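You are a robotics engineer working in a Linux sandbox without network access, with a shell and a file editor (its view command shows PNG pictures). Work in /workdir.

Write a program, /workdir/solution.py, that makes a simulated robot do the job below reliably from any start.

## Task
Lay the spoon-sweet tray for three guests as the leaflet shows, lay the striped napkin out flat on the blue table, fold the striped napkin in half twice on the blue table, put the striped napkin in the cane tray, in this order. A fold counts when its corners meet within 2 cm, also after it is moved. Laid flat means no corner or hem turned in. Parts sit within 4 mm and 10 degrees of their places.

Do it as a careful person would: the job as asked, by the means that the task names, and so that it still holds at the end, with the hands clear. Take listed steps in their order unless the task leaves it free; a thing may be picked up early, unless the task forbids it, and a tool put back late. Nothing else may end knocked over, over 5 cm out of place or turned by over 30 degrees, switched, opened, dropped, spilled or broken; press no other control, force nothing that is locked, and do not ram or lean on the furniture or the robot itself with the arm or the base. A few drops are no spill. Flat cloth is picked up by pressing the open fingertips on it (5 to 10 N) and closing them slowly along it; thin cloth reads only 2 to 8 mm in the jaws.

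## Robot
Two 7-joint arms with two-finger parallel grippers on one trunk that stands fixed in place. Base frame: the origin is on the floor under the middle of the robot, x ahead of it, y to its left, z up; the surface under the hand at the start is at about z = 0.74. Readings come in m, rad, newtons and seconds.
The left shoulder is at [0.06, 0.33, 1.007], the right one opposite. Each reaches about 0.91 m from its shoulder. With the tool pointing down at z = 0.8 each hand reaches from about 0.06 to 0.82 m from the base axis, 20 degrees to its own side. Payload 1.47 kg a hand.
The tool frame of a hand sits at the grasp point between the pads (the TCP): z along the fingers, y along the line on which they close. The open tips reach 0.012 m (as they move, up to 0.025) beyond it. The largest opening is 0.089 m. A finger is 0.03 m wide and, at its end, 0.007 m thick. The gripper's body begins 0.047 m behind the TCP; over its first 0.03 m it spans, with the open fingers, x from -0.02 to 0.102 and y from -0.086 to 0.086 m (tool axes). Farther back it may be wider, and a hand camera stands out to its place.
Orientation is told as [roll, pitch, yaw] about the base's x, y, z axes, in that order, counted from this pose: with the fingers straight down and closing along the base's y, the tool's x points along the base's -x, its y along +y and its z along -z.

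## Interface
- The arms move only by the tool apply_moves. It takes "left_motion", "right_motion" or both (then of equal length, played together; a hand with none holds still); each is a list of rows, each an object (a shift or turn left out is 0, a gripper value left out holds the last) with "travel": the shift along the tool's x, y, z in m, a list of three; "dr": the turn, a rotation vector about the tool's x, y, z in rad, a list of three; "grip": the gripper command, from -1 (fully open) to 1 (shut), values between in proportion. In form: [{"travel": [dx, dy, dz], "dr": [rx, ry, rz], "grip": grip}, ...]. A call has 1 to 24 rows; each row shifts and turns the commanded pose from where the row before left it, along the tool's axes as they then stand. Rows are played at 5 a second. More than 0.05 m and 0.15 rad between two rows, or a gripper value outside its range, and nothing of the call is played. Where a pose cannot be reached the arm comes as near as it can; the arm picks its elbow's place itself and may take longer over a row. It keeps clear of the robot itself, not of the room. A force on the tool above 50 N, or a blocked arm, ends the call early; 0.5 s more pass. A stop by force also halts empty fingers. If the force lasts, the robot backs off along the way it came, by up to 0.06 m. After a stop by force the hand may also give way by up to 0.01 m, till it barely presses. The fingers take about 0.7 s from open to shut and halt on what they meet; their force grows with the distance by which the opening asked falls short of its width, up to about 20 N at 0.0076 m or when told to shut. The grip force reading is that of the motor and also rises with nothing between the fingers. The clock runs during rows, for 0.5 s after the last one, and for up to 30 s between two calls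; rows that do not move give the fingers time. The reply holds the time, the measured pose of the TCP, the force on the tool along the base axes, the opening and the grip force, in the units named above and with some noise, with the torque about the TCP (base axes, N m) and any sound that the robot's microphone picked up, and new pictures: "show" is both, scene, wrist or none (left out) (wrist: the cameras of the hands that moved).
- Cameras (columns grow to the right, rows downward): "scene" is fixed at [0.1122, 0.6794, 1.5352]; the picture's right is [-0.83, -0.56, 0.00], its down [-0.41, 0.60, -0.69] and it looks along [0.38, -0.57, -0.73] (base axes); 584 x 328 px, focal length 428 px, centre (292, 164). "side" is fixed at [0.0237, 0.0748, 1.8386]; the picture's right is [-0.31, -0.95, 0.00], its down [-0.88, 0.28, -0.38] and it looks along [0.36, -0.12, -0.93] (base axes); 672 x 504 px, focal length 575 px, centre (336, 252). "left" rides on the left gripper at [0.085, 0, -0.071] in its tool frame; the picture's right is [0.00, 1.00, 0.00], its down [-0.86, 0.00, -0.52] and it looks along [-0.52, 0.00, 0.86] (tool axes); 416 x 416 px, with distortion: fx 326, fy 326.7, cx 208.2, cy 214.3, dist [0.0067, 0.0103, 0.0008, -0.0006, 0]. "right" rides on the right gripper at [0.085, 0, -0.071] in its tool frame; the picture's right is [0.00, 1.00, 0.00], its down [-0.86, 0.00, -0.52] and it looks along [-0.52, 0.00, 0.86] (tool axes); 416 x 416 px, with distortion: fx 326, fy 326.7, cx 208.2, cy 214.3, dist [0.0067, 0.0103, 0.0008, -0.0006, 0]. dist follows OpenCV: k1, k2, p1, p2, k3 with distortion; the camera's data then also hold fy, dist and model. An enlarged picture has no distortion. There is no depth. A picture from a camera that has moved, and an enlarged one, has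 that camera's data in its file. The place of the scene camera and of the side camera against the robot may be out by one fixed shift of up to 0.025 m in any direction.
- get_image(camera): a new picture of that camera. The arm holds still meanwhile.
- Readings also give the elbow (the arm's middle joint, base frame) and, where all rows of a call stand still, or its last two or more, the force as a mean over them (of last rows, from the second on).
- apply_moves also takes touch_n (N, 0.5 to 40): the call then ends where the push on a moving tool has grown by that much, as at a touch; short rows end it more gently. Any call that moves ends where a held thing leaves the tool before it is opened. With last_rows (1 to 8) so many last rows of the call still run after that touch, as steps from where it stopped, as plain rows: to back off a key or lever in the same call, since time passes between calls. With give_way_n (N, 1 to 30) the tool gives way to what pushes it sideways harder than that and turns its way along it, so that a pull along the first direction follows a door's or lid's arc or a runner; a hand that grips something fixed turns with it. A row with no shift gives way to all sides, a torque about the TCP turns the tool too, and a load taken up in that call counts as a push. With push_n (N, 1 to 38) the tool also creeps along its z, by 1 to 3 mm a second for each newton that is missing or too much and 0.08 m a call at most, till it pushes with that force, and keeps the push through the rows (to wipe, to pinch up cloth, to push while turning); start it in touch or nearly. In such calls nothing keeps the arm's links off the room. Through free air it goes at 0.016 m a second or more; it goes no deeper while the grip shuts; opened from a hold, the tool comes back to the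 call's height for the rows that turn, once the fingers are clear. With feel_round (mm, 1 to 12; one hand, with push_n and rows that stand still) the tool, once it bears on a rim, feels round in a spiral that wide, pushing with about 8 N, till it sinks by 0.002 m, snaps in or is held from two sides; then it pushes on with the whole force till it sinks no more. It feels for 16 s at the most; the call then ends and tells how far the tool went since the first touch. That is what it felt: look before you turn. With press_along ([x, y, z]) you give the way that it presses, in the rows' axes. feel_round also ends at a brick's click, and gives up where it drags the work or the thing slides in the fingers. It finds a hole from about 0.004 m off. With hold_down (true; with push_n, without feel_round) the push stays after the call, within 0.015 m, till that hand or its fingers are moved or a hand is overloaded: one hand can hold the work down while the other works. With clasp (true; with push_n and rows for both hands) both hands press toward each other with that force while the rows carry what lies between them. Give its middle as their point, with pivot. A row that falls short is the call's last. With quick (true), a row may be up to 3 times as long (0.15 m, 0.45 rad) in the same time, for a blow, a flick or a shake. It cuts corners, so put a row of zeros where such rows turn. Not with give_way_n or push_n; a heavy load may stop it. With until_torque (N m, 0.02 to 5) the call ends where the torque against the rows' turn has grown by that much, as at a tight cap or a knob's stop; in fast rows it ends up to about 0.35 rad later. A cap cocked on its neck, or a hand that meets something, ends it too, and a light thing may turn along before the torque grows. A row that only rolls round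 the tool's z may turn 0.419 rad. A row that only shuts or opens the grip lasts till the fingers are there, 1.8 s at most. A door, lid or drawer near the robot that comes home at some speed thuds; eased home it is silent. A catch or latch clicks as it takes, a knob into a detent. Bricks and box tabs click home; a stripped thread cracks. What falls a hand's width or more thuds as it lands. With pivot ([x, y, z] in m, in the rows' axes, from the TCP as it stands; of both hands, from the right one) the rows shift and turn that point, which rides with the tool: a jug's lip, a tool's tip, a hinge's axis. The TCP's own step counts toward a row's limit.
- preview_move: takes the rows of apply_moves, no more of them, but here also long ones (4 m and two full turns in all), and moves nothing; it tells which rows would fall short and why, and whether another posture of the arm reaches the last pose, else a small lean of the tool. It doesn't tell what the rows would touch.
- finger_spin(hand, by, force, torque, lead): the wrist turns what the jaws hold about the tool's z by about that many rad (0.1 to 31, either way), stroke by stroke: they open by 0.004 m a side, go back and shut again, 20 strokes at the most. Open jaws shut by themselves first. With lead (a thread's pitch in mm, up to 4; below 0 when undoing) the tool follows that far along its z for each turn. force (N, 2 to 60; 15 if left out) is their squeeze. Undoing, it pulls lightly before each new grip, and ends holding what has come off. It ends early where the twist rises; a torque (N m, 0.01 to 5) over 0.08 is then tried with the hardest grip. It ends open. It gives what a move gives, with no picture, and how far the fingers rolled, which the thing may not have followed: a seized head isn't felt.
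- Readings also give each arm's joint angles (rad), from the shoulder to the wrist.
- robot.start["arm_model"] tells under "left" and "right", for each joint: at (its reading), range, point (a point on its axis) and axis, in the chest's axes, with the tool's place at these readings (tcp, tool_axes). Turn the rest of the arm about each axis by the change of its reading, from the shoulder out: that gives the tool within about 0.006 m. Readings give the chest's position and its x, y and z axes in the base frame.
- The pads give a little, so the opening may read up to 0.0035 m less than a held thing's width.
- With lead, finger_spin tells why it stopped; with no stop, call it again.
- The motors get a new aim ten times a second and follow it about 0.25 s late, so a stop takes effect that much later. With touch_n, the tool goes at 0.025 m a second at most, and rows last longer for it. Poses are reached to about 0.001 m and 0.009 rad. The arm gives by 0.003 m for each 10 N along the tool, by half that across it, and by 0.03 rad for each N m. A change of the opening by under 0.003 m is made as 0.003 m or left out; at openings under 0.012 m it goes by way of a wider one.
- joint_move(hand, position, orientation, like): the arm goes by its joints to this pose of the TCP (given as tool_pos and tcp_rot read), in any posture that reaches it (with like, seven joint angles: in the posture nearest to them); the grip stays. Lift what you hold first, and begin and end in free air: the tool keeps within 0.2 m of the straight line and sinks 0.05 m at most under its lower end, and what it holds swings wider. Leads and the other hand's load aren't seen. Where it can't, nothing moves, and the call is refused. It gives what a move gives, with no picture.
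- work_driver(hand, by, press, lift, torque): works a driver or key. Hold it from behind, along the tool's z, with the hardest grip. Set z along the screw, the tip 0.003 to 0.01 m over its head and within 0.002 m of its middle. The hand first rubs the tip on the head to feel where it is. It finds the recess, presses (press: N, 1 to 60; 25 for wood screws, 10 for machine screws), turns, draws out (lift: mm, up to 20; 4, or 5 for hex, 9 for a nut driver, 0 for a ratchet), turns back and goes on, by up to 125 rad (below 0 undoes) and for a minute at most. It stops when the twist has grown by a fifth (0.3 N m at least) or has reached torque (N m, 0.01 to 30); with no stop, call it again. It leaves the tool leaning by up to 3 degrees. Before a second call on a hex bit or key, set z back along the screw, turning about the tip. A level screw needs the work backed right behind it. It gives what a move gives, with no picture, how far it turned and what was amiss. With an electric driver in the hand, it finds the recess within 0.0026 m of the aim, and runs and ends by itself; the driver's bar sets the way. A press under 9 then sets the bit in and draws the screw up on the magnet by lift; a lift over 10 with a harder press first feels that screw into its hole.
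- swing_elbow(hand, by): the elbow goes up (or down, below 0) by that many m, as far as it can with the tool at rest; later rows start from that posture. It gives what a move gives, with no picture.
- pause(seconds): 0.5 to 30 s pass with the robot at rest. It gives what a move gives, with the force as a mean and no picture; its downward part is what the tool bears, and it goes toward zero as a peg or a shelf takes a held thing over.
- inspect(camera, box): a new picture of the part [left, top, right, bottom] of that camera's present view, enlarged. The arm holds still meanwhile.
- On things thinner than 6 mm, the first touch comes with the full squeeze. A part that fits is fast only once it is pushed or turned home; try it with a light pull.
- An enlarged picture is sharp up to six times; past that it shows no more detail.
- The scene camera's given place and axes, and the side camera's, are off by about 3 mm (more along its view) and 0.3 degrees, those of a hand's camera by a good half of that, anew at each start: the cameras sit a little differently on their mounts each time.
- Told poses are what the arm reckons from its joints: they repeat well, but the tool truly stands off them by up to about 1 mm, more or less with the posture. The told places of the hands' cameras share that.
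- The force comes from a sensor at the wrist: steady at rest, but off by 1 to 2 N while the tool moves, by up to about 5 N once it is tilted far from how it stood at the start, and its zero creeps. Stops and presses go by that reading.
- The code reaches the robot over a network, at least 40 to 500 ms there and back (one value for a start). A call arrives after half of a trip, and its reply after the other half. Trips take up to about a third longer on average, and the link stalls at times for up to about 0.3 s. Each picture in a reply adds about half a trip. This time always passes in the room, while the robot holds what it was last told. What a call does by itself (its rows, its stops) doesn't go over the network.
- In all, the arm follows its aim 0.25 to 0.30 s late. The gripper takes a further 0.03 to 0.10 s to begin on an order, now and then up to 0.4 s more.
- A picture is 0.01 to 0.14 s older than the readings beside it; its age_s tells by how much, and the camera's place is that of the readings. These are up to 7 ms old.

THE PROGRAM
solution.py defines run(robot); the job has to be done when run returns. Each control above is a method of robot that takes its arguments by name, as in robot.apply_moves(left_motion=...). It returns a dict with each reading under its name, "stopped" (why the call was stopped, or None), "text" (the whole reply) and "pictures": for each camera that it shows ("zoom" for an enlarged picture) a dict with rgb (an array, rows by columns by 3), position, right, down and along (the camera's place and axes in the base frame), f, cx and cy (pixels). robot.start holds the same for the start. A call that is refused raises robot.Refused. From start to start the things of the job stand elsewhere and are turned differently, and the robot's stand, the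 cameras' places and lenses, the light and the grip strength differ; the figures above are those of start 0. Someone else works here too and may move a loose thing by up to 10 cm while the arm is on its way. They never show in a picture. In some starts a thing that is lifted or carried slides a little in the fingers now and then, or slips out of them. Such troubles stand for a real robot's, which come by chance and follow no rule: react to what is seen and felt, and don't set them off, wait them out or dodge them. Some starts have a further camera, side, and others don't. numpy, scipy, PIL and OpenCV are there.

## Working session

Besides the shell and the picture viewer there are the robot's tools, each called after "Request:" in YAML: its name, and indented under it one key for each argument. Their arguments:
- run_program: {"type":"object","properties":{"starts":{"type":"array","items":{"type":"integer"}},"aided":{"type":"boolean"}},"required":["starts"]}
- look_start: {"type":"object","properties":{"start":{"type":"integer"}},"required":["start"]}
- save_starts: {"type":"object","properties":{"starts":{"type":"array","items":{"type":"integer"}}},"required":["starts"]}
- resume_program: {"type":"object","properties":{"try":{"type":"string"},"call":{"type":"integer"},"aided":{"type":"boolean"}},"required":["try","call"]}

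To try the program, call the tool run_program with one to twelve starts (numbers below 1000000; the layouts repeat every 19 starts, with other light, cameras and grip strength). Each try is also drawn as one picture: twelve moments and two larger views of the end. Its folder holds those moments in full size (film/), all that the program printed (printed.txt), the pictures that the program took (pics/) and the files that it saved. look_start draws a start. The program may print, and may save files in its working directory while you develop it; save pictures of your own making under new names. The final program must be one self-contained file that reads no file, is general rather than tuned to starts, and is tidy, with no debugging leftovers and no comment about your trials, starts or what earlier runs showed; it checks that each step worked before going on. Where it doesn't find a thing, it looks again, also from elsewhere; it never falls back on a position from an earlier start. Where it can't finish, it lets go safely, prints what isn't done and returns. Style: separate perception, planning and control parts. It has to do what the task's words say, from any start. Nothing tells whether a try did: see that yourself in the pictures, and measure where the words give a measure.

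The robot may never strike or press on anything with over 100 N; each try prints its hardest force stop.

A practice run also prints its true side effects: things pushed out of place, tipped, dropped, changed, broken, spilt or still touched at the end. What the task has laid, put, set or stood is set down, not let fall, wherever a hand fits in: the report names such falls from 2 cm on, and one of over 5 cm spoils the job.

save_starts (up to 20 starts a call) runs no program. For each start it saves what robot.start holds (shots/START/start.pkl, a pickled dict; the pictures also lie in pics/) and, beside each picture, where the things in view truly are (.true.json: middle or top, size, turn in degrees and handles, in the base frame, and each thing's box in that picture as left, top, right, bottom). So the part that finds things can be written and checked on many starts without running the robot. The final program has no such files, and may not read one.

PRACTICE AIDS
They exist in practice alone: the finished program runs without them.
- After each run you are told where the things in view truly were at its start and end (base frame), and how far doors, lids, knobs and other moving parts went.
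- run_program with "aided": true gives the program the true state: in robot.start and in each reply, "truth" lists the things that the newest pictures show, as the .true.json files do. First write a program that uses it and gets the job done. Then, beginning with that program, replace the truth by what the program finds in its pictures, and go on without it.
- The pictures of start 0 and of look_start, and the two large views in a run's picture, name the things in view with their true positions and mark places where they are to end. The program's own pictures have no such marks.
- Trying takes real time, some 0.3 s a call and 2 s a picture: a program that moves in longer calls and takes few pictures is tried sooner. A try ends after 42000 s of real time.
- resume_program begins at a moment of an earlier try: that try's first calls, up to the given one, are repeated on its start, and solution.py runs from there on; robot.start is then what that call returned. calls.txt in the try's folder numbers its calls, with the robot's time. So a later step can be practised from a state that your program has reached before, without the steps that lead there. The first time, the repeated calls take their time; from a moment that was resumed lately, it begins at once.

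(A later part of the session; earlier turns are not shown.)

Request:
run_program:
  starts: [208,209,210,211,212,213,214,215,216,217,218,219]
  aided: true

```text
start 208: the program ran to its end; ended at 1203 s after 508 calls; force stops 0; side effects: none; picture: runs/035_start208/film.png
truly, at the start (base frame, m): serving tray middle [0.61, 0.044, 0.761], turned -83.0 degrees; guest glass middle [0.68, 0.445, 0.778], turned -64.0 degrees; sweet dish middle [0.379, 0.39, 0.756], turned -71.0 degrees; sweet fork middle [0.32, 0.073, 0.8], turned -84.0 degrees; guest glass middle [0.56, 0.486, 0.778], turned 107.0 degrees; sweet dish middle [0.408, 0.141, 0.756], turned -152.0 degrees; sweet fork middle [0.323, 0.049, 0.8], turned -84.0 degrees; guest glass middle [0.659, 0.363, 0.778], turned 64.0 degrees; sweet dish middle [0.45, 0.236, 0.756], turned -89.0 degrees; sweet fork middle [0.33, 0.026, 0.8], turned -84.0 degrees; fig sweet jar middle [0.553, 0.373, 0.774], turned 169.0 degrees; striped napkin middle [0.572, -0.213, 0.755], its own corners [[0.482, -0.139, 0.743], [0.51, -0.182, 0.741], [0.656, -0.252, 0.741], [0.622, -0.133, 0.741]], 30% lying open; blue table top [0.655, -0.05, 0.74], turned 90.0 degrees; cane tray top [0.582, -0.518, 0.745], turned 118.0 degrees; fork block middle [0.325, 0.049, 0.757], turned -84.0 degrees
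truly, at the end (base frame, m): serving tray middle [0.61, 0.044, 0.761], turned -83.0 degrees; guest glass middle [0.68, 0.445, 0.778], turned -64.0 degrees; sweet dish middle [0.379, 0.39, 0.756], turned -71.0 degrees; sweet fork middle [0.32, 0.073, 0.8], turned -84.0 degrees; guest glass middle [0.56, 0.486, 0.778], turned 107.0 degrees; sweet dish middle [0.408, 0.141, 0.756], turned -152.0 degrees; sweet fork middle [0.323, 0.049, 0.8], turned -84.0 degrees; guest glass middle [0.659, 0.363, 0.778], turned 64.0 degrees; sweet dish middle [0.45, 0.236, 0.756], turned -89.0 degrees; sweet fork middle [0.33, 0.026, 0.8], turned -84.0 degrees; fig sweet jar middle [0.553, 0.373, 0.774], turned 169.0 degrees; striped napkin middle [0.505, -0.313, 0.752], its own corners [[0.344, -0.363, 0.747], [0.488, -0.273, 0.741], [0.658, -0.252, 0.754], [0.498, -0.249, 0.74]], 35% lying open; blue table top [0.655, -0.05, 0.74], turned 90.0 degrees; cane tray top [0.575, -0.608, 0.745], turned 118.0 degrees

start 209: the program ran to its end; ended at 1136 s after 445 calls; force stops 1, the hardest at 61 N; side effects: none; picture: runs/035_start209/film.png
truly, at the start (base frame, m): serving tray middle [0.536, 0.117, 0.761], turned -98.0 degrees; guest glass middle [0.41, 0.405, 0.778], turned 129.0 degrees; sweet dish middle [0.271, 0.227, 0.756], turned 111.0 degrees; sweet fork middle [0.344, 0.09, 0.8], turned -78.0 degrees; guest glass middle [0.54, 0.428, 0.778], turned 31.0 degrees; sweet dish middle [0.361, 0.3, 0.756], turned -75.0 degrees; sweet fork middle [0.349, 0.066, 0.8], turned -78.0 degrees; guest glass middle [0.496, 0.326, 0.778], turned 56.0 degrees; sweet dish middle [0.449, -0.097, 0.756], turned -111.0 degrees; sweet fork middle [0.359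, 0.044, 0.8], turned -78.0 degrees; fig sweet jar middle [0.374, 0.199, 0.774], turned 131.0 degrees; striped napkin middle [0.468, -0.205, 0.755], its own corners [[0.357, -0.154, 0.741], [0.399, -0.19, 0.741], [0.548, -0.212, 0.741], [0.526, -0.111, 0.742]], 32% lying open; blue table top [0.605, -0.05, 0.74], turned 90.0 degrees; cane tray top [0.466, -0.45, 0.745], turned 128.0 degrees; fork block middle [0.352, 0.067, 0.757], turned -78.0 degrees; cane tray middle [0.466, -0.45, 0.751], turned -52.0 degrees
truly, at the end (base frame, m): serving tray middle [0.536, 0.117, 0.761], turned -98.0 degrees; guest glass middle [0.41, 0.405, 0.778], turned 129.0 degrees; sweet dish middle [0.271, 0.227, 0.756], turned 111.0 degrees; sweet fork middle [0.344, 0.09, 0.8], turned -78.0 degrees; guest glass middle [0.54, 0.428, 0.778], turned 31.0 degrees; sweet dish middle [0.361, 0.3, 0.756], turned -75.0 degrees; sweet fork middle [0.349, 0.066, 0.8], turned -78.0 degrees; guest glass middle [0.496, 0.326, 0.778], turned 56.0 degrees; sweet dish middle [0.377, -0.085, 0.762], turned -63.0 degrees; sweet fork middle [0.359, 0.044, 0.8], turned -78.0 degrees; fig sweet jar middle [0.374, 0.199, 0.774], turned 131.0 degrees; striped napkin middle [0.424, -0.305, 0.744], its own corners [[0.319, -0.467, 0.751], [0.564, -0.387, 0.746], [0.506, -0.135, 0.749], [0.324, -0.237, 0.753]], 83% lying open; blue table top [0.605, -0.05, 0.74], turned 90.0 degrees; cane tray top [0.507, -0.635, 0.745], turned 128.0 degrees; cane tray middle [0.507, -0.635, 0.751], turned -52.0 degrees

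start 210: the program ran to its end; ended at 1167 s after 494 calls; force stops 1, the hardest at 62 N; side effects: none; picture: runs/035_start210/film.png
truly, at the start (base frame, m): serving tray middle [0.639, 0.168, 0.761], turned -98.0 degrees; guest glass middle [0.553, 0.379, 0.778], turned 1.0 degrees; sweet dish middle [0.465, 0.143, 0.756], turned -66.0 degrees; sweet fork middle [0.371, 0.148, 0.8], turned -94.0 degrees; guest glass middle [0.655, 0.409, 0.778], turned 173.0 degrees; sweet dish middle [0.732, 0.514, 0.756], turned -83.0 degrees; sweet fork middle [0.369, 0.124, 0.8], turned -94.0 degrees; guest glass middle [0.408, 0.442, 0.778], turned 123.0 degrees; sweet dish middle [0.44, 0.342, 0.756], turned 71.0 degrees; sweet fork middle [0.373, 0.099, 0.8], turned -94.0 degrees; fig sweet jar middle [0.42, -0.049, 0.774], turned -66.0 degrees; striped napkin middle [0.553, -0.135, 0.755], its own corners [[0.462, -0.07, 0.741], [0.481, -0.1, 0.741], [0.651, -0.175, 0.741], [0.624, -0.059, 0.741]], 31% lying open; blue table top [0.705, 0.05, 0.74], turned 90.0 degrees; cane tray top [0.606, -0.383, 0.745], turned 85.0 degrees; cane tray middle [0.606, -0.383, 0.751], turned -95.0 degrees; fork block middle [0.372, 0.123, 0.757], turned -94.0 degrees
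truly, at the end (base frame, m): serving tray middle [0.639, 0.168, 0.761], turned -98.0 degrees; guest glass middle [0.553, 0.379, 0.778], turned 1.0 degrees; sweet dish middle [0.465, 0.143, 0.756], turned -66.0 degrees; sweet fork middle [0.371, 0.148, 0.8], turned -94.0 degrees; guest glass middle [0.655, 0.409, 0.778], turned 173.0 degrees; sweet dish middle [0.732, 0.514, 0.756], turned -83.0 degrees; sweet fork middle [0.369, 0.124, 0.8], turned -94.0 degrees; guest glass middle [0.408, 0.442, 0.778], turned 123.0 degrees; sweet dish middle [0.44, 0.342, 0.756], turned 71.0 degrees; sweet fork middle [0.373, 0.099, 0.8], turned -94.0 degrees; fig sweet jar middle [0.42, -0.049, 0.774], turned -66.0 degrees; striped napkin middle [0.529, -0.208, 0.742], its own corners [[0.464, -0.38, 0.746], [0.662, -0.299, 0.744], [0.546, -0.054, 0.744], [0.353, -0.132, 0.743]], 86% lying open; blue table top [0.705, 0.05, 0.74], turned 90.0 degrees; cane tray top [0.663, -0.532, 0.745], turned 85.0 degrees

start 211: the program ran to its end; ended at 1115 s after 480 calls; force stops 1, the hardest at 68 N; side effects: none; picture: runs/035_start211/film.png
truly, at the start (base frame, m): serving tray middle [0.552, 0.145, 0.761], turned -79.0 degrees; guest glass middle [0.343, 0.307, 0.778], turned -174.0 degrees; sweet dish middle [0.424, 0.538, 0.756], turned 131.0 degrees; sweet fork middle [0.377, 0.152, 0.8], turned -87.0 degrees; guest glass middle [0.507, 0.425, 0.778], turned -89.0 degrees; sweet dish middle [0.394, -0.043, 0.756], turned 73.0 degrees; sweet fork middle [0.378, 0.128, 0.8], turned -87.0 degrees; guest glass middle [0.56, 0.351, 0.778], turned -61.0 degrees; sweet dish middle [0.36, 0.407, 0.756], turned 65.0 degrees; sweet fork middle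 [0.385, 0.105, 0.8], turned -87.0 degrees; fig sweet jar middle [0.669, 0.389, 0.774], turned -111.0 degrees; striped napkin middle [0.59, -0.135, 0.754], its own corners [[0.525, -0.038, 0.741], [0.532, -0.092, 0.741], [0.675, -0.209, 0.741], [0.687, -0.086, 0.742]], 31% lying open; blue table top [0.655, 0.05, 0.74], turned 90.0 degrees; cane tray top [0.504, -0.424, 0.745], turned 107.0 degrees; fork block middle [0.381, 0.129, 0.757], turned -87.0 degrees; cane tray middle [0.504, -0.424, 0.751], turned -73.0 degrees
truly, at the end (base frame, m): serving tray middle [0.552, 0.145, 0.761], turned -79.0 degrees; guest glass middle [0.343, 0.307, 0.778], turned -174.0 degrees; sweet dish middle [0.424, 0.538, 0.756], turned 131.0 degrees; sweet fork middle [0.377, 0.152, 0.8], turned -87.0 degrees; guest glass middle [0.507, 0.425, 0.778], turned -89.0 degrees; sweet dish middle [0.394, -0.043, 0.756], turned 73.0 degrees; sweet fork middle [0.378, 0.128, 0.8], turned -87.0 degrees; guest glass middle [0.56, 0.351, 0.778], turned -61.0 degrees; sweet dish middle [0.36, 0.407, 0.756], turned 65.0 degrees; sweet fork middle [0.385, 0.105, 0.8], turned -87.0 degrees; fig sweet jar middle [0.669, 0.389, 0.774], turned -111.0 degrees; striped napkin middle [0.485, -0.224, 0.743], its own corners [[0.659, -0.274, 0.753], [0.527, -0.061, 0.751], [0.298, -0.174, 0.742], [0.449, -0.392, 0.741]], 94% lying open; cane tray top [0.497, -0.546, 0.745], turned 107.0 degrees; cane tray middle [0.497, -0.546, 0.751], turned -73.0 degrees

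start 212: the program ran to its end; ended at 1218 s after 528 calls; force stops 0; side effects: none; picture: runs/035_start212/film.png
truly, at the start (base frame, m): serving tray middle [0.547, 0.307, 0.761], turned 179.0 degrees; guest glass middle [0.61, 0.614, 0.778], turned 96.0 degrees; sweet dish middle [0.35, 0.435, 0.756], turned -75.0 degrees; sweet fork middle [0.354, 0.165, 0.8], turned -88.0 degrees; guest glass middle [0.473, 0.483, 0.778], turned -132.0 degrees; sweet dish middle [0.442, 0.066, 0.756], turned 164.0 degrees; sweet fork middle [0.355, 0.141, 0.8], turned -88.0 degrees; guest glass middle [0.467, 0.592, 0.778], turned 16.0 degrees; sweet dish middle [0.344, 0.267, 0.756], turned 86.0 degrees; sweet fork middle [0.362, 0.117, 0.8], turned -88.0 degrees; fig sweet jar middle [0.541, 0.13, 0.774], turned 20.0 degrees; striped napkin middle [0.555, -0.143, 0.757], its own corners [[0.453, -0.093, 0.741], [0.492, -0.126, 0.74], [0.652, -0.17, 0.741], [0.611, -0.056, 0.744]], 31% lying open; blue table top [0.655, 0.05, 0.74], turned 90.0 degrees; cane tray top [0.518, -0.403, 0.745], turned 58.0 degrees; fork block middle [0.358, 0.141, 0.757], turned -88.0 degrees; cane tray middle [0.518, -0.403, 0.751], turned -122.0 degrees
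truly, at the end (base frame, m): serving tray middle [0.547, 0.307, 0.761], turned 179.0 degrees; guest glass middle [0.61, 0.614, 0.778], turned 96.0 degrees; sweet dish middle [0.35, 0.435, 0.756], turned -75.0 degrees; sweet fork middle [0.354, 0.165, 0.8], turned -88.0 degrees; guest glass middle [0.473, 0.483, 0.778], turned -132.0 degrees; sweet dish middle [0.442, 0.066, 0.756], turned 164.0 degrees; sweet fork middle [0.355, 0.141, 0.8], turned -88.0 degrees; guest glass middle [0.467, 0.592, 0.778], turned 16.0 degrees; sweet dish middle [0.344, 0.267, 0.756], turned 86.0 degrees; sweet fork middle [0.362, 0.117, 0.8], turned -88.0 degrees; fig sweet jar middle [0.541, 0.13, 0.774], turned 20.0 degrees; striped napkin middle [0.486, -0.153, 0.741], its own corners [[0.64, -0.202, 0.741], [0.396, -0.282, 0.74], [0.318, -0.062, 0.742], [0.582, 0.007, 0.741]], 89% lying open; blue table top [0.655, 0.05, 0.74], turned 90.0 degrees; cane tray top [0.524, -0.494, 0.745], turned 58.0 degrees

start 213: the program ran to its end; ended at 1327 s after 576 calls; force stops 0; side effects: none; picture: runs/035_start213/film.png
truly, at the start (base frame, m): serving tray middle [0.659, 0.162, 0.761], turned -85.0 degrees; guest glass middle [0.589, 0.51, 0.778], turned -46.0 degrees; sweet dish middle [0.456, 0.215, 0.756], turned 45.0 degrees; sweet fork middle [0.368, 0.094, 0.8], turned -90.0 degrees; guest glass middle [0.738, 0.478, 0.778], turned 169.0 degrees; sweet dish middle [0.434, -0.114, 0.756], turned -166.0 degrees; sweet fork middle [0.368, 0.07, 0.8], turned -90.0 degrees; guest glass middle [0.579, 0.387, 0.778], turned 10.0 degrees; sweet dish middle [0.524, 0.105, 0.756], turned -177.0 degrees; sweet fork middle [0.374, 0.046, 0.8], turned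 -90.0 degrees; fig sweet jar middle [0.443, 0.466, 0.774], turned 85.0 degrees; striped napkin middle [0.571, -0.184, 0.756], its own corners [[0.468, -0.134, 0.742], [0.498, -0.181, 0.741], [0.658, -0.187, 0.741], [0.639, -0.099, 0.741]], 30% lying open; blue table top [0.705, 0.0, 0.74], turned 90.0 degrees; cane tray top [0.579, -0.453, 0.745], turned 126.0 degrees; fork block middle [0.371, 0.07, 0.757], turned -90.0 degrees; cane tray middle [0.579, -0.453, 0.751], turned -54.0 degrees
truly, at the end (base frame, m): serving tray middle [0.659, 0.162, 0.761], turned -85.0 degrees; guest glass middle [0.589, 0.51, 0.778], turned -46.0 degrees; sweet dish middle [0.456, 0.215, 0.756], turned 45.0 degrees; sweet fork middle [0.368, 0.094, 0.8], turned -90.0 degrees; guest glass middle [0.738, 0.478, 0.778], turned 169.0 degrees; sweet dish middle [0.434, -0.114, 0.756], turned -166.0 degrees; sweet fork middle [0.368, 0.07, 0.8], turned -90.0 degrees; guest glass middle [0.579, 0.387, 0.778], turned 10.0 degrees; sweet dish middle [0.524, 0.105, 0.756], turned -177.0 degrees; sweet fork middle [0.374, 0.046, 0.8], turned -90.0 degrees; fig sweet jar middle [0.443, 0.466, 0.774], turned 85.0 degrees; striped napkin middle [0.54, -0.278, 0.741], its own corners [[0.51, -0.464, 0.741], [0.366, -0.25, 0.741], [0.57, -0.093, 0.745], [0.731, -0.307, 0.742]], 97% lying open; blue table top [0.705, 0.0, 0.74], turned 90.0 degrees; cane tray top [0.655, -0.582, 0.745], turned 127.0 degrees

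start 214: the program ran to its end; ended at 1304 s after 539 calls; force stops 1, the hardest at 65 N; side effects: none; picture: runs/035_start214/film.png
truly, at the start (base frame, m): serving tray middle [0.5, 0.162, 0.761], turned -88.0 degrees; guest glass middle [0.548, 0.363, 0.778], turned 13.0 degrees; sweet dish middle [0.247, 0.571, 0.756], turned -149.0 degrees; sweet fork middle [0.229, 0.097, 0.8], turned -84.0 degrees; guest glass middle [0.446, 0.391, 0.778], turned -71.0 degrees; sweet dish middle [0.266, 0.238, 0.756], turned 27.0 degrees; sweet fork middle [0.232, 0.073, 0.8], turned -84.0 degrees; guest glass middle [0.665, 0.523, 0.778], turned -148.0 degrees; sweet dish middle [0.356, 0.393, 0.756], turned -42.0 degrees; sweet fork middle [0.239, 0.05, 0.8], turned -84.0 degrees; fig sweet jar middle [0.368, 0.093, 0.774], turned 10.0 degrees; striped napkin middle [0.443, -0.072, 0.755], its own corners [[0.349, -0.006, 0.741], [0.369, -0.031, 0.741], [0.537, -0.113, 0.741], [0.535, -0.006, 0.741]], 31% lying open; blue table top [0.555, 0.05, 0.74], turned 90.0 degrees; cane tray top [0.367, -0.377, 0.745], turned 111.0 degrees; fork block middle [0.234, 0.074, 0.757], turned -84.0 degrees; cane tray middle [0.367, -0.377, 0.751], turned -69.0 degrees
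truly, at the end (base frame, m): serving tray middle [0.501, 0.162, 0.761], turned -88.0 degrees; guest glass middle [0.548, 0.363, 0.778], turned 13.0 degrees; sweet dish middle [0.247, 0.571, 0.756], turned -149.0 degrees; sweet fork middle [0.229, 0.097, 0.8], turned -84.0 degrees; guest glass middle [0.446, 0.391, 0.778], turned -71.0 degrees; sweet dish middle [0.266, 0.238, 0.756], turned 27.0 degrees; sweet fork middle [0.232, 0.073, 0.8], turned -84.0 degrees; guest glass middle [0.665, 0.523, 0.778], turned -148.0 degrees; sweet dish middle [0.356, 0.393, 0.756], turned -42.0 degrees; sweet fork middle [0.239, 0.05, 0.8], turned -84.0 degrees; fig sweet jar middle [0.366, 0.096, 0.774], turned 7.0 degrees; striped napkin middle [0.443, -0.241, 0.742], its own corners [[0.462, -0.071, 0.741], [0.288, -0.223, 0.741], [0.419, -0.417, 0.741], [0.638, -0.26, 0.741]], 88% lying open; blue table top [0.555, 0.05, 0.74], turned 90.0 degrees; cane tray top [0.588, -0.531, 0.745], turned 111.0 degrees

start 215: the program ran to its end; ended at 1156 s after 519 calls; force stops 1, the hardest at 61 N; side effects: none; picture: runs/035_start215/film.png
truly, at the start (base frame, m): serving tray middle [0.587, 0.133, 0.761], turned 97.0 degrees; guest glass middle [0.51, 0.386, 0.778], turned 24.0 degrees; sweet dish middle [0.587, 0.474, 0.756], turned -128.0 degrees; sweet fork middle [0.392, 0.166, 0.8], turned -74.0 degrees; guest glass middle [0.688, 0.409, 0.778], turned 110.0 degrees; sweet dish middle [0.481, 0.522, 0.756], turned 177.0 degrees; sweet fork middle [0.398, 0.143, 0.8], turned -74.0 degrees; guest glass middle [0.674, 0.534, 0.778], turned 107.0 degrees; sweet dish middle [0.405, 0.371, 0.756], turned 119.0 degrees; sweet fork middle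 [0.41, 0.121, 0.8], turned -74.0 degrees; fig sweet jar middle [0.358, -0.063, 0.774], turned -71.0 degrees; striped napkin middle [0.524, -0.186, 0.754], its own corners [[0.444, -0.099, 0.741], [0.47, -0.148, 0.741], [0.616, -0.259, 0.741], [0.63, -0.158, 0.741]], 31% lying open; blue table top [0.705, 0.0, 0.74], turned 90.0 degrees; cane tray top [0.61, -0.466, 0.745], turned 111.0 degrees; fork block middle [0.401, 0.143, 0.757], turned -74.0 degrees
truly, at the end (base frame, m): serving tray middle [0.587, 0.133, 0.761], turned 98.0 degrees; guest glass middle [0.51, 0.386, 0.778], turned 24.0 degrees; sweet dish middle [0.587, 0.474, 0.756], turned -128.0 degrees; sweet fork middle [0.392, 0.166, 0.8], turned -74.0 degrees; guest glass middle [0.688, 0.409, 0.778], turned 110.0 degrees; sweet dish middle [0.481, 0.522, 0.756], turned 177.0 degrees; sweet fork middle [0.398, 0.143, 0.8], turned -74.0 degrees; guest glass middle [0.674, 0.534, 0.778], turned 107.0 degrees; sweet dish middle [0.405, 0.371, 0.756], turned 119.0 degrees; sweet fork middle [0.41, 0.121, 0.8], turned -74.0 degrees; fig sweet jar middle [0.357, -0.063, 0.774], turned -71.0 degrees; striped napkin middle [0.526, -0.22, 0.742], its own corners [[0.349, -0.145, 0.742], [0.451, -0.398, 0.747], [0.702, -0.289, 0.741], [0.599, -0.058, 0.762]], 97% lying open; blue table top [0.705, 0.0, 0.74], turned 90.0 degrees; cane tray top [0.614, -0.526, 0.745], turned 111.0 degrees

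start 216: the program ran to its end; ended at 1228 s after 469 calls; force stops 0; side effects: none; picture: runs/035_start216/film.png
truly, at the start (base frame, m): serving tray middle [0.59, 0.126, 0.761], turned -176.0 degrees; guest glass middle [0.709, 0.383, 0.778], turned 109.0 degrees; sweet dish middle [0.377, 0.187, 0.756], turned -134.0 degrees; sweet fork middle [0.383, 0.074, 0.8], turned -92.0 degrees; guest glass middle [0.629, 0.423, 0.778], turned 74.0 degrees; sweet dish middle [0.421, 0.289, 0.756], turned -155.0 degrees; sweet fork middle [0.382, 0.05, 0.8], turned -92.0 degrees; guest glass middle [0.513, 0.368, 0.778], turned 163.0 degrees; sweet dish middle [0.415, 0.507, 0.756], turned -98.0 degrees; sweet fork middle [0.387, 0.026, 0.8], turned -92.0 degrees; fig sweet jar middle [0.395, -0.078, 0.774], turned 94.0 degrees; striped napkin middle [0.574, -0.196, 0.755], its own corners [[0.484, -0.122, 0.743], [0.498, -0.165, 0.741], [0.663, -0.242, 0.741], [0.672, -0.146, 0.741]], 31% lying open; blue table top [0.705, 0.0, 0.74], turned 90.0 degrees; cane tray top [0.516, -0.434, 0.745], turned 68.0 degrees; fork block middle [0.385, 0.05, 0.757], turned -92.0 degrees; cane tray middle [0.516, -0.434, 0.751], turned -112.0 degrees
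truly, at the end (base frame, m): serving tray middle [0.59, 0.126, 0.761], turned -176.0 degrees; guest glass middle [0.709, 0.383, 0.778], turned 109.0 degrees; sweet dish middle [0.377, 0.187, 0.756], turned -134.0 degrees; sweet fork middle [0.383, 0.074, 0.8], turned -92.0 degrees; guest glass middle [0.629, 0.423, 0.778], turned 74.0 degrees; sweet dish middle [0.421, 0.289, 0.756], turned -155.0 degrees; sweet fork middle [0.382, 0.05, 0.8], turned -92.0 degrees; guest glass middle [0.513, 0.368, 0.778], turned 163.0 degrees; sweet dish middle [0.415, 0.507, 0.756], turned -98.0 degrees; sweet fork middle [0.387, 0.026, 0.8], turned -92.0 degrees; fig sweet jar middle [0.395, -0.078, 0.774], turned 94.0 degrees; striped napkin middle [0.514, -0.21, 0.744], its own corners [[0.559, -0.078, 0.765], [0.677, -0.24, 0.741], [0.467, -0.393, 0.743], [0.388, -0.212, 0.75]], 80% lying open; cane tray top [0.427, -0.514, 0.745], turned 69.0 degrees; cane tray middle [0.427, -0.514, 0.751], turned -111.0 degrees

start 217: the program ran to its end; ended at 1244 s after 553 calls; force stops 0; side effects: none; picture: runs/035_start217/film.png
truly, at the start (base frame, m): serving tray middle [0.651, 0.208, 0.761], turned 82.0 degrees; guest glass middle [0.498, 0.275, 0.778], turned -64.0 degrees; sweet dish middle [0.382, 0.398, 0.756], turned -40.0 degrees; sweet fork middle [0.391, 0.26, 0.8], turned -105.0 degrees; guest glass middle [0.53, 0.426, 0.778], turned 120.0 degrees; sweet dish middle [0.522, 0.55, 0.756], turned -107.0 degrees; sweet fork middle [0.385, 0.236, 0.8], turned -105.0 degrees; guest glass middle [0.624, 0.441, 0.778], turned -11.0 degrees; sweet dish middle [0.485, 0.098, 0.756], turned -71.0 degrees; sweet fork middle [0.384, 0.212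, 0.8], turned -105.0 degrees; fig sweet jar middle [0.729, 0.46, 0.774], turned -23.0 degrees; striped napkin middle [0.569, -0.094, 0.754], its own corners [[0.496, 0.003, 0.741], [0.505, -0.051, 0.741], [0.653, -0.157, 0.741], [0.675, -0.054, 0.741]], 32% lying open; blue table top [0.705, 0.1, 0.74], turned 90.0 degrees; cane tray top [0.46, -0.329, 0.745], turned 80.0 degrees; fork block middle [0.388, 0.236, 0.757], turned -105.0 degrees; cane tray middle [0.46, -0.329, 0.751], turned -100.0 degrees
truly, at the end (base frame, m): serving tray middle [0.651, 0.211, 0.761], turned 82.0 degrees; guest glass middle [0.498, 0.275, 0.778], turned -64.0 degrees; sweet dish middle [0.382, 0.398, 0.756], turned -40.0 degrees; sweet fork middle [0.391, 0.26, 0.8], turned -105.0 degrees; guest glass middle [0.53, 0.426, 0.778], turned 120.0 degrees; sweet dish middle [0.522, 0.55, 0.756], turned -107.0 degrees; sweet fork middle [0.385, 0.236, 0.8], turned -105.0 degrees; guest glass middle [0.624, 0.441, 0.778], turned -11.0 degrees; sweet dish middle [0.485, 0.098, 0.756], turned -71.0 degrees; sweet fork middle [0.384, 0.212, 0.8], turned -105.0 degrees; fig sweet jar middle [0.729, 0.46, 0.774], turned -23.0 degrees; striped napkin middle [0.492, -0.095, 0.742], its own corners [[0.35, 0.039, 0.742], [0.41, -0.229, 0.741], [0.627, -0.225, 0.741], [0.614, 0.04, 0.752]], 92% lying open; blue table top [0.705, 0.1, 0.74], turned 90.0 degrees; cane tray top [0.437, -0.427, 0.745], turned 81.0 degrees; cane tray middle [0.437, -0.427, 0.751], turned -99.0 degrees

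start 218: the program ran to its end; ended at 1200 s after 520 calls; force stops 0; side effects: none; picture: runs/035_start218/film.png
truly, at the start (base frame, m): serving tray middle [0.475, 0.11, 0.761], turned 83.0 degrees; guest glass middle [0.462, 0.503, 0.778], turned -168.0 degrees; sweet dish middle [0.505, 0.406, 0.756], turned -30.0 degrees; sweet fork middle [0.335, 0.031, 0.8], turned -97.0 degrees; guest glass middle [0.293, 0.155, 0.778], turned 68.0 degrees; sweet dish middle [0.29, 0.471, 0.756], turned 27.0 degrees; sweet fork middle [0.333, 0.007, 0.8], turned -97.0 degrees; guest glass middle [0.613, 0.295, 0.778], turned -95.0 degrees; sweet dish middle [0.257, 0.045, 0.756], turned -92.0 degrees; sweet fork middle [0.335, -0.017, 0.8], turned -97.0 degrees; fig sweet jar middle [0.344, 0.361, 0.774], turned -122.0 degrees; striped napkin middle [0.466, -0.163, 0.755], its own corners [[0.364, -0.108, 0.741], [0.402, -0.15, 0.741], [0.569, -0.194, 0.741], [0.53, -0.083, 0.741]], 31% lying open; blue table top [0.555, 0.0, 0.74], turned 90.0 degrees; cane tray top [0.455, -0.472, 0.745], turned 126.0 degrees; fork block middle [0.335, 0.007, 0.757], turned -97.0 degrees; leaflet middle [0.767, 0.158, 0.873], turned -94.0 degrees
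truly, at the end (base frame, m): serving tray middle [0.475, 0.11, 0.761], turned 83.0 degrees; guest glass middle [0.462, 0.503, 0.778], turned -168.0 degrees; sweet dish middle [0.505, 0.406, 0.756], turned -30.0 degrees; sweet fork middle [0.335, 0.031, 0.8], turned -97.0 degrees; guest glass middle [0.293, 0.155, 0.778], turned 68.0 degrees; sweet dish middle [0.29, 0.471, 0.756], turned 27.0 degrees; sweet fork middle [0.333, 0.007, 0.8], turned -97.0 degrees; guest glass middle [0.613, 0.295, 0.778], turned -95.0 degrees; sweet dish middle [0.257, 0.045, 0.756], turned -92.0 degrees; sweet fork middle [0.335, -0.017, 0.8], turned -97.0 degrees; fig sweet jar middle [0.344, 0.361, 0.774], turned -122.0 degrees; striped napkin middle [0.405, -0.287, 0.744], its own corners [[0.451, -0.107, 0.743], [0.272, -0.215, 0.76], [0.425, -0.428, 0.77], [0.566, -0.344, 0.76]], 74% lying open; blue table top [0.555, 0.0, 0.74], turned 90.0 degrees; cane tray top [0.525, -0.594, 0.745], turned 125.0 degrees; cane tray middle [0.525, -0.594, 0.751], turned -55.0 degrees

start 219: the program ran to its end; ended at 1078 s after 475 calls; force stops 0; side effects: none; picture: runs/035_start219/film.png
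truly, at the start (base frame, m): serving tray middle [0.49, 0.172, 0.761], turned 93.0 degrees; guest glass middle [0.345, 0.267, 0.778], turned -20.0 degrees; sweet dish middle [0.253, 0.487, 0.756], turned -87.0 degrees; sweet fork middle [0.326, 0.16, 0.8], turned -77.0 degrees; guest glass middle [0.366, 0.458, 0.778], turned -129.0 degrees; sweet dish middle [0.245, 0.258, 0.756], turned 72.0 degrees; sweet fork middle [0.332, 0.136, 0.8], turned -77.0 degrees; guest glass middle [0.669, 0.42, 0.778], turned 86.0 degrees; sweet dish middle [0.242, -0.049, 0.756], turned 64.0 degrees; sweet fork middle [0.342, 0.114, 0.8], turned -77.0 degrees; fig sweet jar middle [0.339, -0.063, 0.774], turned 80.0 degrees; striped napkin middle [0.462, -0.177, 0.755], its own corners [[0.355, -0.131, 0.741], [0.386, -0.174, 0.741], [0.557, -0.199, 0.741], [0.511, -0.081, 0.741]], 32% lying open; blue table top [0.555, 0.0, 0.74], turned 90.0 degrees; cane tray top [0.312, -0.42, 0.745], turned 85.0 degrees; fork block middle [0.334, 0.137, 0.757], turned -77.0 degrees
truly, at the end (base frame, m): serving tray middle [0.49, 0.172, 0.761], turned 93.0 degrees; guest glass middle [0.345, 0.267, 0.778], turned -20.0 degrees; sweet dish middle [0.253, 0.487, 0.756], turned -87.0 degrees; sweet fork middle [0.326, 0.16, 0.8], turned -77.0 degrees; guest glass middle [0.366, 0.458, 0.778], turned -129.0 degrees; sweet dish middle [0.245, 0.258, 0.756], turned 72.0 degrees; sweet fork middle [0.332, 0.136, 0.8], turned -77.0 degrees; guest glass middle [0.669, 0.42, 0.778], turned 86.0 degrees; sweet dish middle [0.242, -0.049, 0.756], turned 64.0 degrees; sweet fork middle [0.342, 0.114, 0.8], turned -77.0 degrees; fig sweet jar middle [0.339, -0.063, 0.774], turned 80.0 degrees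; striped napkin middle [0.442, -0.223, 0.743], its own corners [[0.62, -0.276, 0.746], [0.508, -0.065, 0.742], [0.332, -0.209, 0.741], [0.378, -0.404, 0.741]], 86% lying open; blue table top [0.555, 0.0, 0.74], turned 90.0 degrees; cane tray top [0.367, -0.562, 0.745], turned 85.0 degrees; cane tray middle [0.367, -0.562, 0.751], turned -95.0 degrees
```

```bash
cd /workdir; python3 dev/cl.py '035*' | cut -c1-1100; grep -h -i "force on the tool\|above 50\|blocked" runs/035_start*/log.txt | cut -c1-260 | head
```

```text
208 | #52 33 tug 3.3 | #66 45 2.3/1.7 | #86 87d7 2.3/2.3 | #109 102d7 FLIP 2.3/2.0 | #130 94d3 8.3/3.3 | #154 92d4 2.6/2.3 | #174 102d7 WIPE2 | #186 99d7 WIPE4 | #200 96d12 WIPE2 | #214 96d8 WIPE2 | #228 95d5 2.3/2.3 | #251 98d6 2.3/2.3 | #274 103d4 FLIP 2.3/2.0 | #295 94d8 WIPE4 | #307 88d6 2.0/2.3 | #327 103d6 FLIP 2.0/2.0 | #345 92d25 WIPE4 | #360 23 HI L8.9 | #372 39 3.3/3.3 | #395 65 2.0/2.6 | #418 89d20 8.9/2.0 | #438 96d16 WIPE7 | #450 94d17 WIPE2 | #462 96d14 WIPE2 | #476 54 L2.6/8.9 | #494 51 HI A4.0

209 | #51 35 tug 2.3 | #62 43 2.1/2.8 | #82 70 2.1/3.2 | #104 87d9 2.1/2.1 t:short t:short t:short | #123 100d10 FLIP 2.1/2.1 | #140 93d4 FLIP 2.1/2.1 | #158 91d6 10.3/2.3 | #175 92d13 2.1/2.1 | #192 100d16 WIPE4 | #207 93d15 2.1/2.1 | #224 90d7 2.1/2.1 | #241 101d25 WIPE7 | #255 34 tug L2.1 | #266 40 6.0/8.0 | #286 42 L2.3/2.1 | #304 65 2.3/2.1 | #321 80 2.1/2.1 | #338 99d26 WIPE7 | #352 86d12 2.1/2.1 | #369 100d28 WIPE2 | #383 19 HI L2.8 | #399 33 tug 2.3 | #410 33 L2.3/2.3 | #428 47 2.1/2.1 t:short

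210 | #52 33 tug 3.2 | #66 36 L2.9/3.2 | #91 42 A3.8/1.9 | #111 76 2.6/2.9 | #133 80 L8.3/2.6 | #153 91d20 2.6/2.6 | #175 103d3 FLIP 2.6/2.6 | #195 92d3 FLIP 3.5/2.9 | #215 82 1.9/1.9 | #232 103d4 1.9/2.6 | #254 105d3 2.6/1.9 | #274 98d4 FLIP 2.9/1.9 | #296 84 2.6/3.5 | #316 104d13 WIPE2 | #331 99d9 WIPE7 | #344 32 tug L1.9 | #358 30 A2.6/3.8 | #378 46 2.6/1.9 | #399 92d13 2.6/7.0 | #421 97d11 WIPE7 | #433 95d13 WIPE4 | #447 96d11 WIPE4 | #461 95d7 WIPE7 | #475 94d3 FLIP 1.9/2.6

211 | #51 34 tug 2.3 | #62 35 tug L6.9 | #76 33 A2.8/2.1 | #93 73 9.7/2.1 | #110 100d13 WIPE4 | #122 97d6 FLIP 2.1/8.5 | #139 100d27 WIPE2 | #153 91d17 WIPE7 | #168 72 2.1/0.0 xmissit | #188 73 L2.1/2.1 | #206 84 6.9/2.1 | #226 91d18 8.5/2.1 | #243 92d17 WIPE7 | #256 32 tug L2.3 | #269 30 A2.1/2.1 | #289 51 2.8/2.1 | #306 66 2.3/6.4 | #326 66 L5.3/2.1 | #347 94d15 2.1/2.3 | #365 97d8 FLIP 2.1/2.1 | #382 84 2.1/2.1 | #399 95d12 WIPE7 | #414 33 tug L2.1 | #425 38 A2.1/3.7 | #444 81 2.1/2.1 | #461 91d15 2.1/1.6

212 | #52 33 tug 3.2 | #66 45 2.4/3.2 | #90 78 2.4/2.1 | #111 103d8 WIPE4 | #123 99d6 2.1/2.1 | #140 102d4 FLIP 2.1/2.4 | #161 93d3 2.4/7.7 | #183 93d9 WIPE4 | #197 90d4 FLIP 2.1/2.1 | #217 78 2.4/2.4 | #237 87d6 3.2/2.4 | #257 97d16 6.6/2.4 | #277 103d8 WIPE7 | #291 95d5 FLIP 2.4/2.4 | #311 95d2 3.2/2.8 | #331 94d2 FLIP 2.4/2.4 | #351 94d5 FLIP 4.6/3.2 | #371 82 2.4/3.2 | #391 105d7 WIPE4 | #403 100d7 WIPE4 | #415 95d5 2.4/2.4 | #436 101d11 WIPE2 | #448 101d6 2.1/2.1 | #466 103d3 FLIP 2.4/2.4 | #487 94d4 FLIP 2.4/3.5 | #508 82 2.4/3.5

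213 | #53 31 tug 2.2 | #64 33 tug L1.9 | #75 34 HI A1.5 | #87 40 3.3/5.6 | #107 78 1.9/1.9 | #125 100d9 WIPE2 | #138 94d10 WIPE2 | #152 94d4 FLIP 1.9/1.9 | #170 90d8 WIPE2 | #185 83 2.2/2.2 | #205 99d9 WIPE4 | #220 94d6 1.9/1.9 | #240 101d6 FLIP 1.9/1.9 | #258 92d4 1.9/1.9 | #275 101d9 WIPE7 | #287 94d11 WIPE4 | #299 95d12 FLIP 1.9/1.9 | #317 87d12 2.2/1.9 | #338 103d4 FLIP 2.2/1.9 | #358 93d12 WIPE4 | #372 93d12 WIPE7 | #416 24 HI L1.9 | #430 38 7.8/3.3 | #454 73 1.9/1.9 | #471 100d14 WIPE4 | #487 92d11 WIPE7 | #501 92d8 FLIP 1.9/1.9 | #520 89d8 3.7/3.0 | #540 92d10 WIPE4 | #555 83 L1.9/2.2

214 | #51 33 tug 2.2 | #62 40 1.9/3.0 | #80 82 1.9/1.9 | #99 103d5 FLIP 1.9/1.9 | #117 93d3 FLIP 5.2/2.2 | #137 90d8 1.9/1.9 | #154 98d7 WIPE7 | #166 94d9 WIPE7 | #178 93d5 FLIP 1.9/1.9 | #197 90d2 FLIP 1.9/1.9 | #215 83 2.2/1.9 | #235 101d7 WIPE2 | #247 96d6 FLIP 1.9/1.9 | #265 88d8 1.9/5.9 | #285 102d11 WIPE7 | #300 43 L3.0/5.2 | #320 63 1.9/4.1 | #343 101d18 WIPE2 | #355 89d13 WIPE4 | #369 92d13 WIPE4 | #383 92d11 WIPE2 | #395 93d23 FLIP 1.9/2.2 | #412 91d2 FLIP 1.9/1.9 | #430 82 4.4/1.9 | #451 103d19 WIPE4 | #464 94d21 WIPE7 | #477 90d10 4.4/1.9 | #497 97d14 WIPE2 | #512 92d11 WIPE4 | #525 95d17 WIPE2

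215 | #50 34 tug 8.1 | #62 36 tug L3.1 | #76 36 A2.8/2.8 | #97 50 4.8/3.6 | #117 86d12 2.5/2.5 | #137 104d11 WIPE2 | #151 33 tug L3.1 | #167 35 A10.1/0.8 t:lost | #187 49 2.5/3.1 | #209 92d16 WIPE2 | #223 93d14 WIPE4 | #235 92d13 WIPE7 | #249 91d10 WIPE7 | #263 94d10 WIPE4 | #277 95d5 FLIP 2.0/2.5 | #297 91d5 FLIP 2.5/2.0 | #318 92d4 2.8/3.1 | #338 93d4 FLIP 4.8/2.0 | #359 78 10.9/2.0 | #376 88d11 3.6/2.5 | #396 90d6 8.7/2.5 | #416 90d7 WIPE4 | #428 87d13 2.0/2.5 | #448 91d14 WIPE7 | #460 91d6 FLIP 2.0/3.6 | #480 77 1.7/0.8 | #497 95d11 2.5/2.5

216 | #51 32 tug 3.9 | #65 35 L2.7/3.6 | #88 36 A2.1/0.9 | #105 45 2.1/4.8 | #126 67 9.3/2.1 | #145 97d19 WIPE7 | #158 94d11 WIPE4 | #172 93d19 FLIP 2.1/2.1 | #189 90d5 FLIP xwasmove | #195 90d6 FLIP 5.7/3.6 | #214 78 2.1/2.1 | #231 103d4 FLIP 2.1/2.1 | #249 92d7 WIPE7 | #263 85 2.1/2.1 | #280 101d8 2.1/2.1 | #299 103d8 WIPE4 | #311 95d14 WIPE7 | #324 94d13 WIPE7 | #337 93d15 WIPE2 | #350 96d4 2.1/2.1 | #367 102d4 FLIP 2.1/2.1 | #387 90d7 xwasmove | #393 90d7 2.1/2.1 | #409 102d5 FLIP 2.1/2.7 | #429 90d23 4.8/2.1 | #450 86d11 6.3/2.1

217 | #53 34 tug 2.4 | #64 47 2.0/2.8 | #85 87d17 2.0/2.0 | #104 101d10 WIPE2 | #118 99d10 WIPE4 | #132 95d8 WIPE2 | #146 96d3 2.0/2.4 | #167 102d9 WIPE4 | #181 99d4 FLIP 2.0/2.0 | #198 93d3 FLIP 2.0/2.4 | #218 75 2.4/4.0 | #240 86d18 2.0/2.0 | #257 103d5 2.0/2.4 | #277 104d5 2.0/2.0 | #294 104d5 FLIP 2.0/2.0 | #312 95d4 FLIP 2.0/2.4 | #334 82 4.8/2.0 | #354 102d8 WIPE7 | #368 95d6 FLIP 0.0/2.4 xmissit | #387 98d6 FLIP 2.0/2.4 | #410 93d3 FLIP 4.0/2.4 | #431 95d4 FLIP 4.4/2.4 | #453 84 4.0/2.0 | #473 93d4 4.8/2.0 | #496 94d6 2.4/2.0 | #513 94d3 FLIP 2.4/2.4 | #533 86d10 2.4/2.4

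218 | #51 33 tug 2.4 | #62 36 tug L0.0 xmissit | #72 35 A6.9/1.5 | #94 67 2.4/3.6 | #114 90d16 2.0/2.4 | #134 101d8 WIPE2 | #148 96d12 WIPE4 | #160 94d5 FLIP 4.1/2.8 | #180 90d4 3.6/3.6 | #200 101d13 WIPE7 | #214 49 tug L2.0 | #225 42 A5.6/3.6 | #248 79 2.4/2.0 t:short | #269 95d6 2.0/2.0 | #287 104d5 FLIP 2.4/2.0 t:short t:short | #308 93d6 FLIP 3.2/4.3 | #328 94d12 2.0/2.4 | #349 99d9 WIPE4 | #361 98d6 FLIP 4.1/2.0 t:short | #382 92d4 9.9/3.6 | #402 101d8 WIPE7 | #416 95d10 WIPE7 | #428 95d3 FLIP 2.8/2.0 | #449 90d9 WIPE7 | #461 90d7 2.4/2.4 | #481 102d5 FLIP 2.0/2.4 | #501 91d5 FLIP 2.8/4.8

219 | #52 33 tug 2.4 | #63 35 L2.0/5.4 | #90 39 A2.4/2.0 | #107 76 2.4/2.0 | #124 79 L2.0/2.0 | #142 86d10 7.1/2.0 t:short t:short | #163 84 L2.7/2.0 | #181 88d4 5.1/2.0 t:short t:short t:short | #203 82 L2.7/2.0 | #221 89d5 2.7/2.0 t:short t:short | #239 90d6 8.8/2.0 | #256 89d5 2.4/2.0 t:short t:short | #274 90d5 2.0/2.0 | #291 91d4 2.0/2.0 | #308 91d4 2.0/2.0 | #325 90d3 2.0/2.0 | #342 84 L2.0/2.0 | #360 91d4 5.1/2.0 | #380 86d7 5.1/2.0 | #400 90d6 2.4/2.0 | #417 91d4 4.8/2.0 | #437 89d5 4.8/2.0 | #457 85 L2.0/2.0

  #380 t964/2539 travel<park<take_turn L P(0.2576 -0.1060 h0.1401 y1.50 l0.08,-0.08) F[14.9,-11.8,-3.7] w0.0000 g23 stopped in row 7 (right hand): the force on the tool passed its limit at 61
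  #341 t800/2298 travel<park<take_turn L P(0.5343 0.0290 h0.1544 y2.97 l0.02,-0.05) F[3.1,4.4,2.3] w0.0000 g16 stopped in row 6 (right hand): the force on the tool passed its limit at 62
  #253 t569/1644 travel<park<take_turn L P(0.4970 -0.0243 h0.1500 y2.78 l-0.00,-0.09) F[-1.4,-13.7,-1.5] w0.0000 g22 stopped in row 5 (left hand): the force on the tool passed its limit at 68 
  #295 t707/1816 travel<park<take_turn L P(0.4249 -0.1874 h0.1472 y2.78 l0.01,-0.06) F[4.3,2.4,1.4] w0.0000 g22 stopped in row 5 (right hand): the force on the tool passed its limit at 65
  #296 t710/1820 travel<view R P(0.4224 -0.3156 h0.2523 y3.10 l0.20,0.05) F[-0.1,0.4,-1.1] w0.0888 g0 stopped in row 7 (left hand): the arm was blocked (arm near the other arm);
  #148 t305/970 travel<park<take_turn L P(0.3376 -0.0416 h0.1651 y1.60 l0.04,-0.06) F[-0.6,-0.8,0.2] w0.0000 g15 stopped in row 6 (right hand): the force on the tool passed its limit at 61
```

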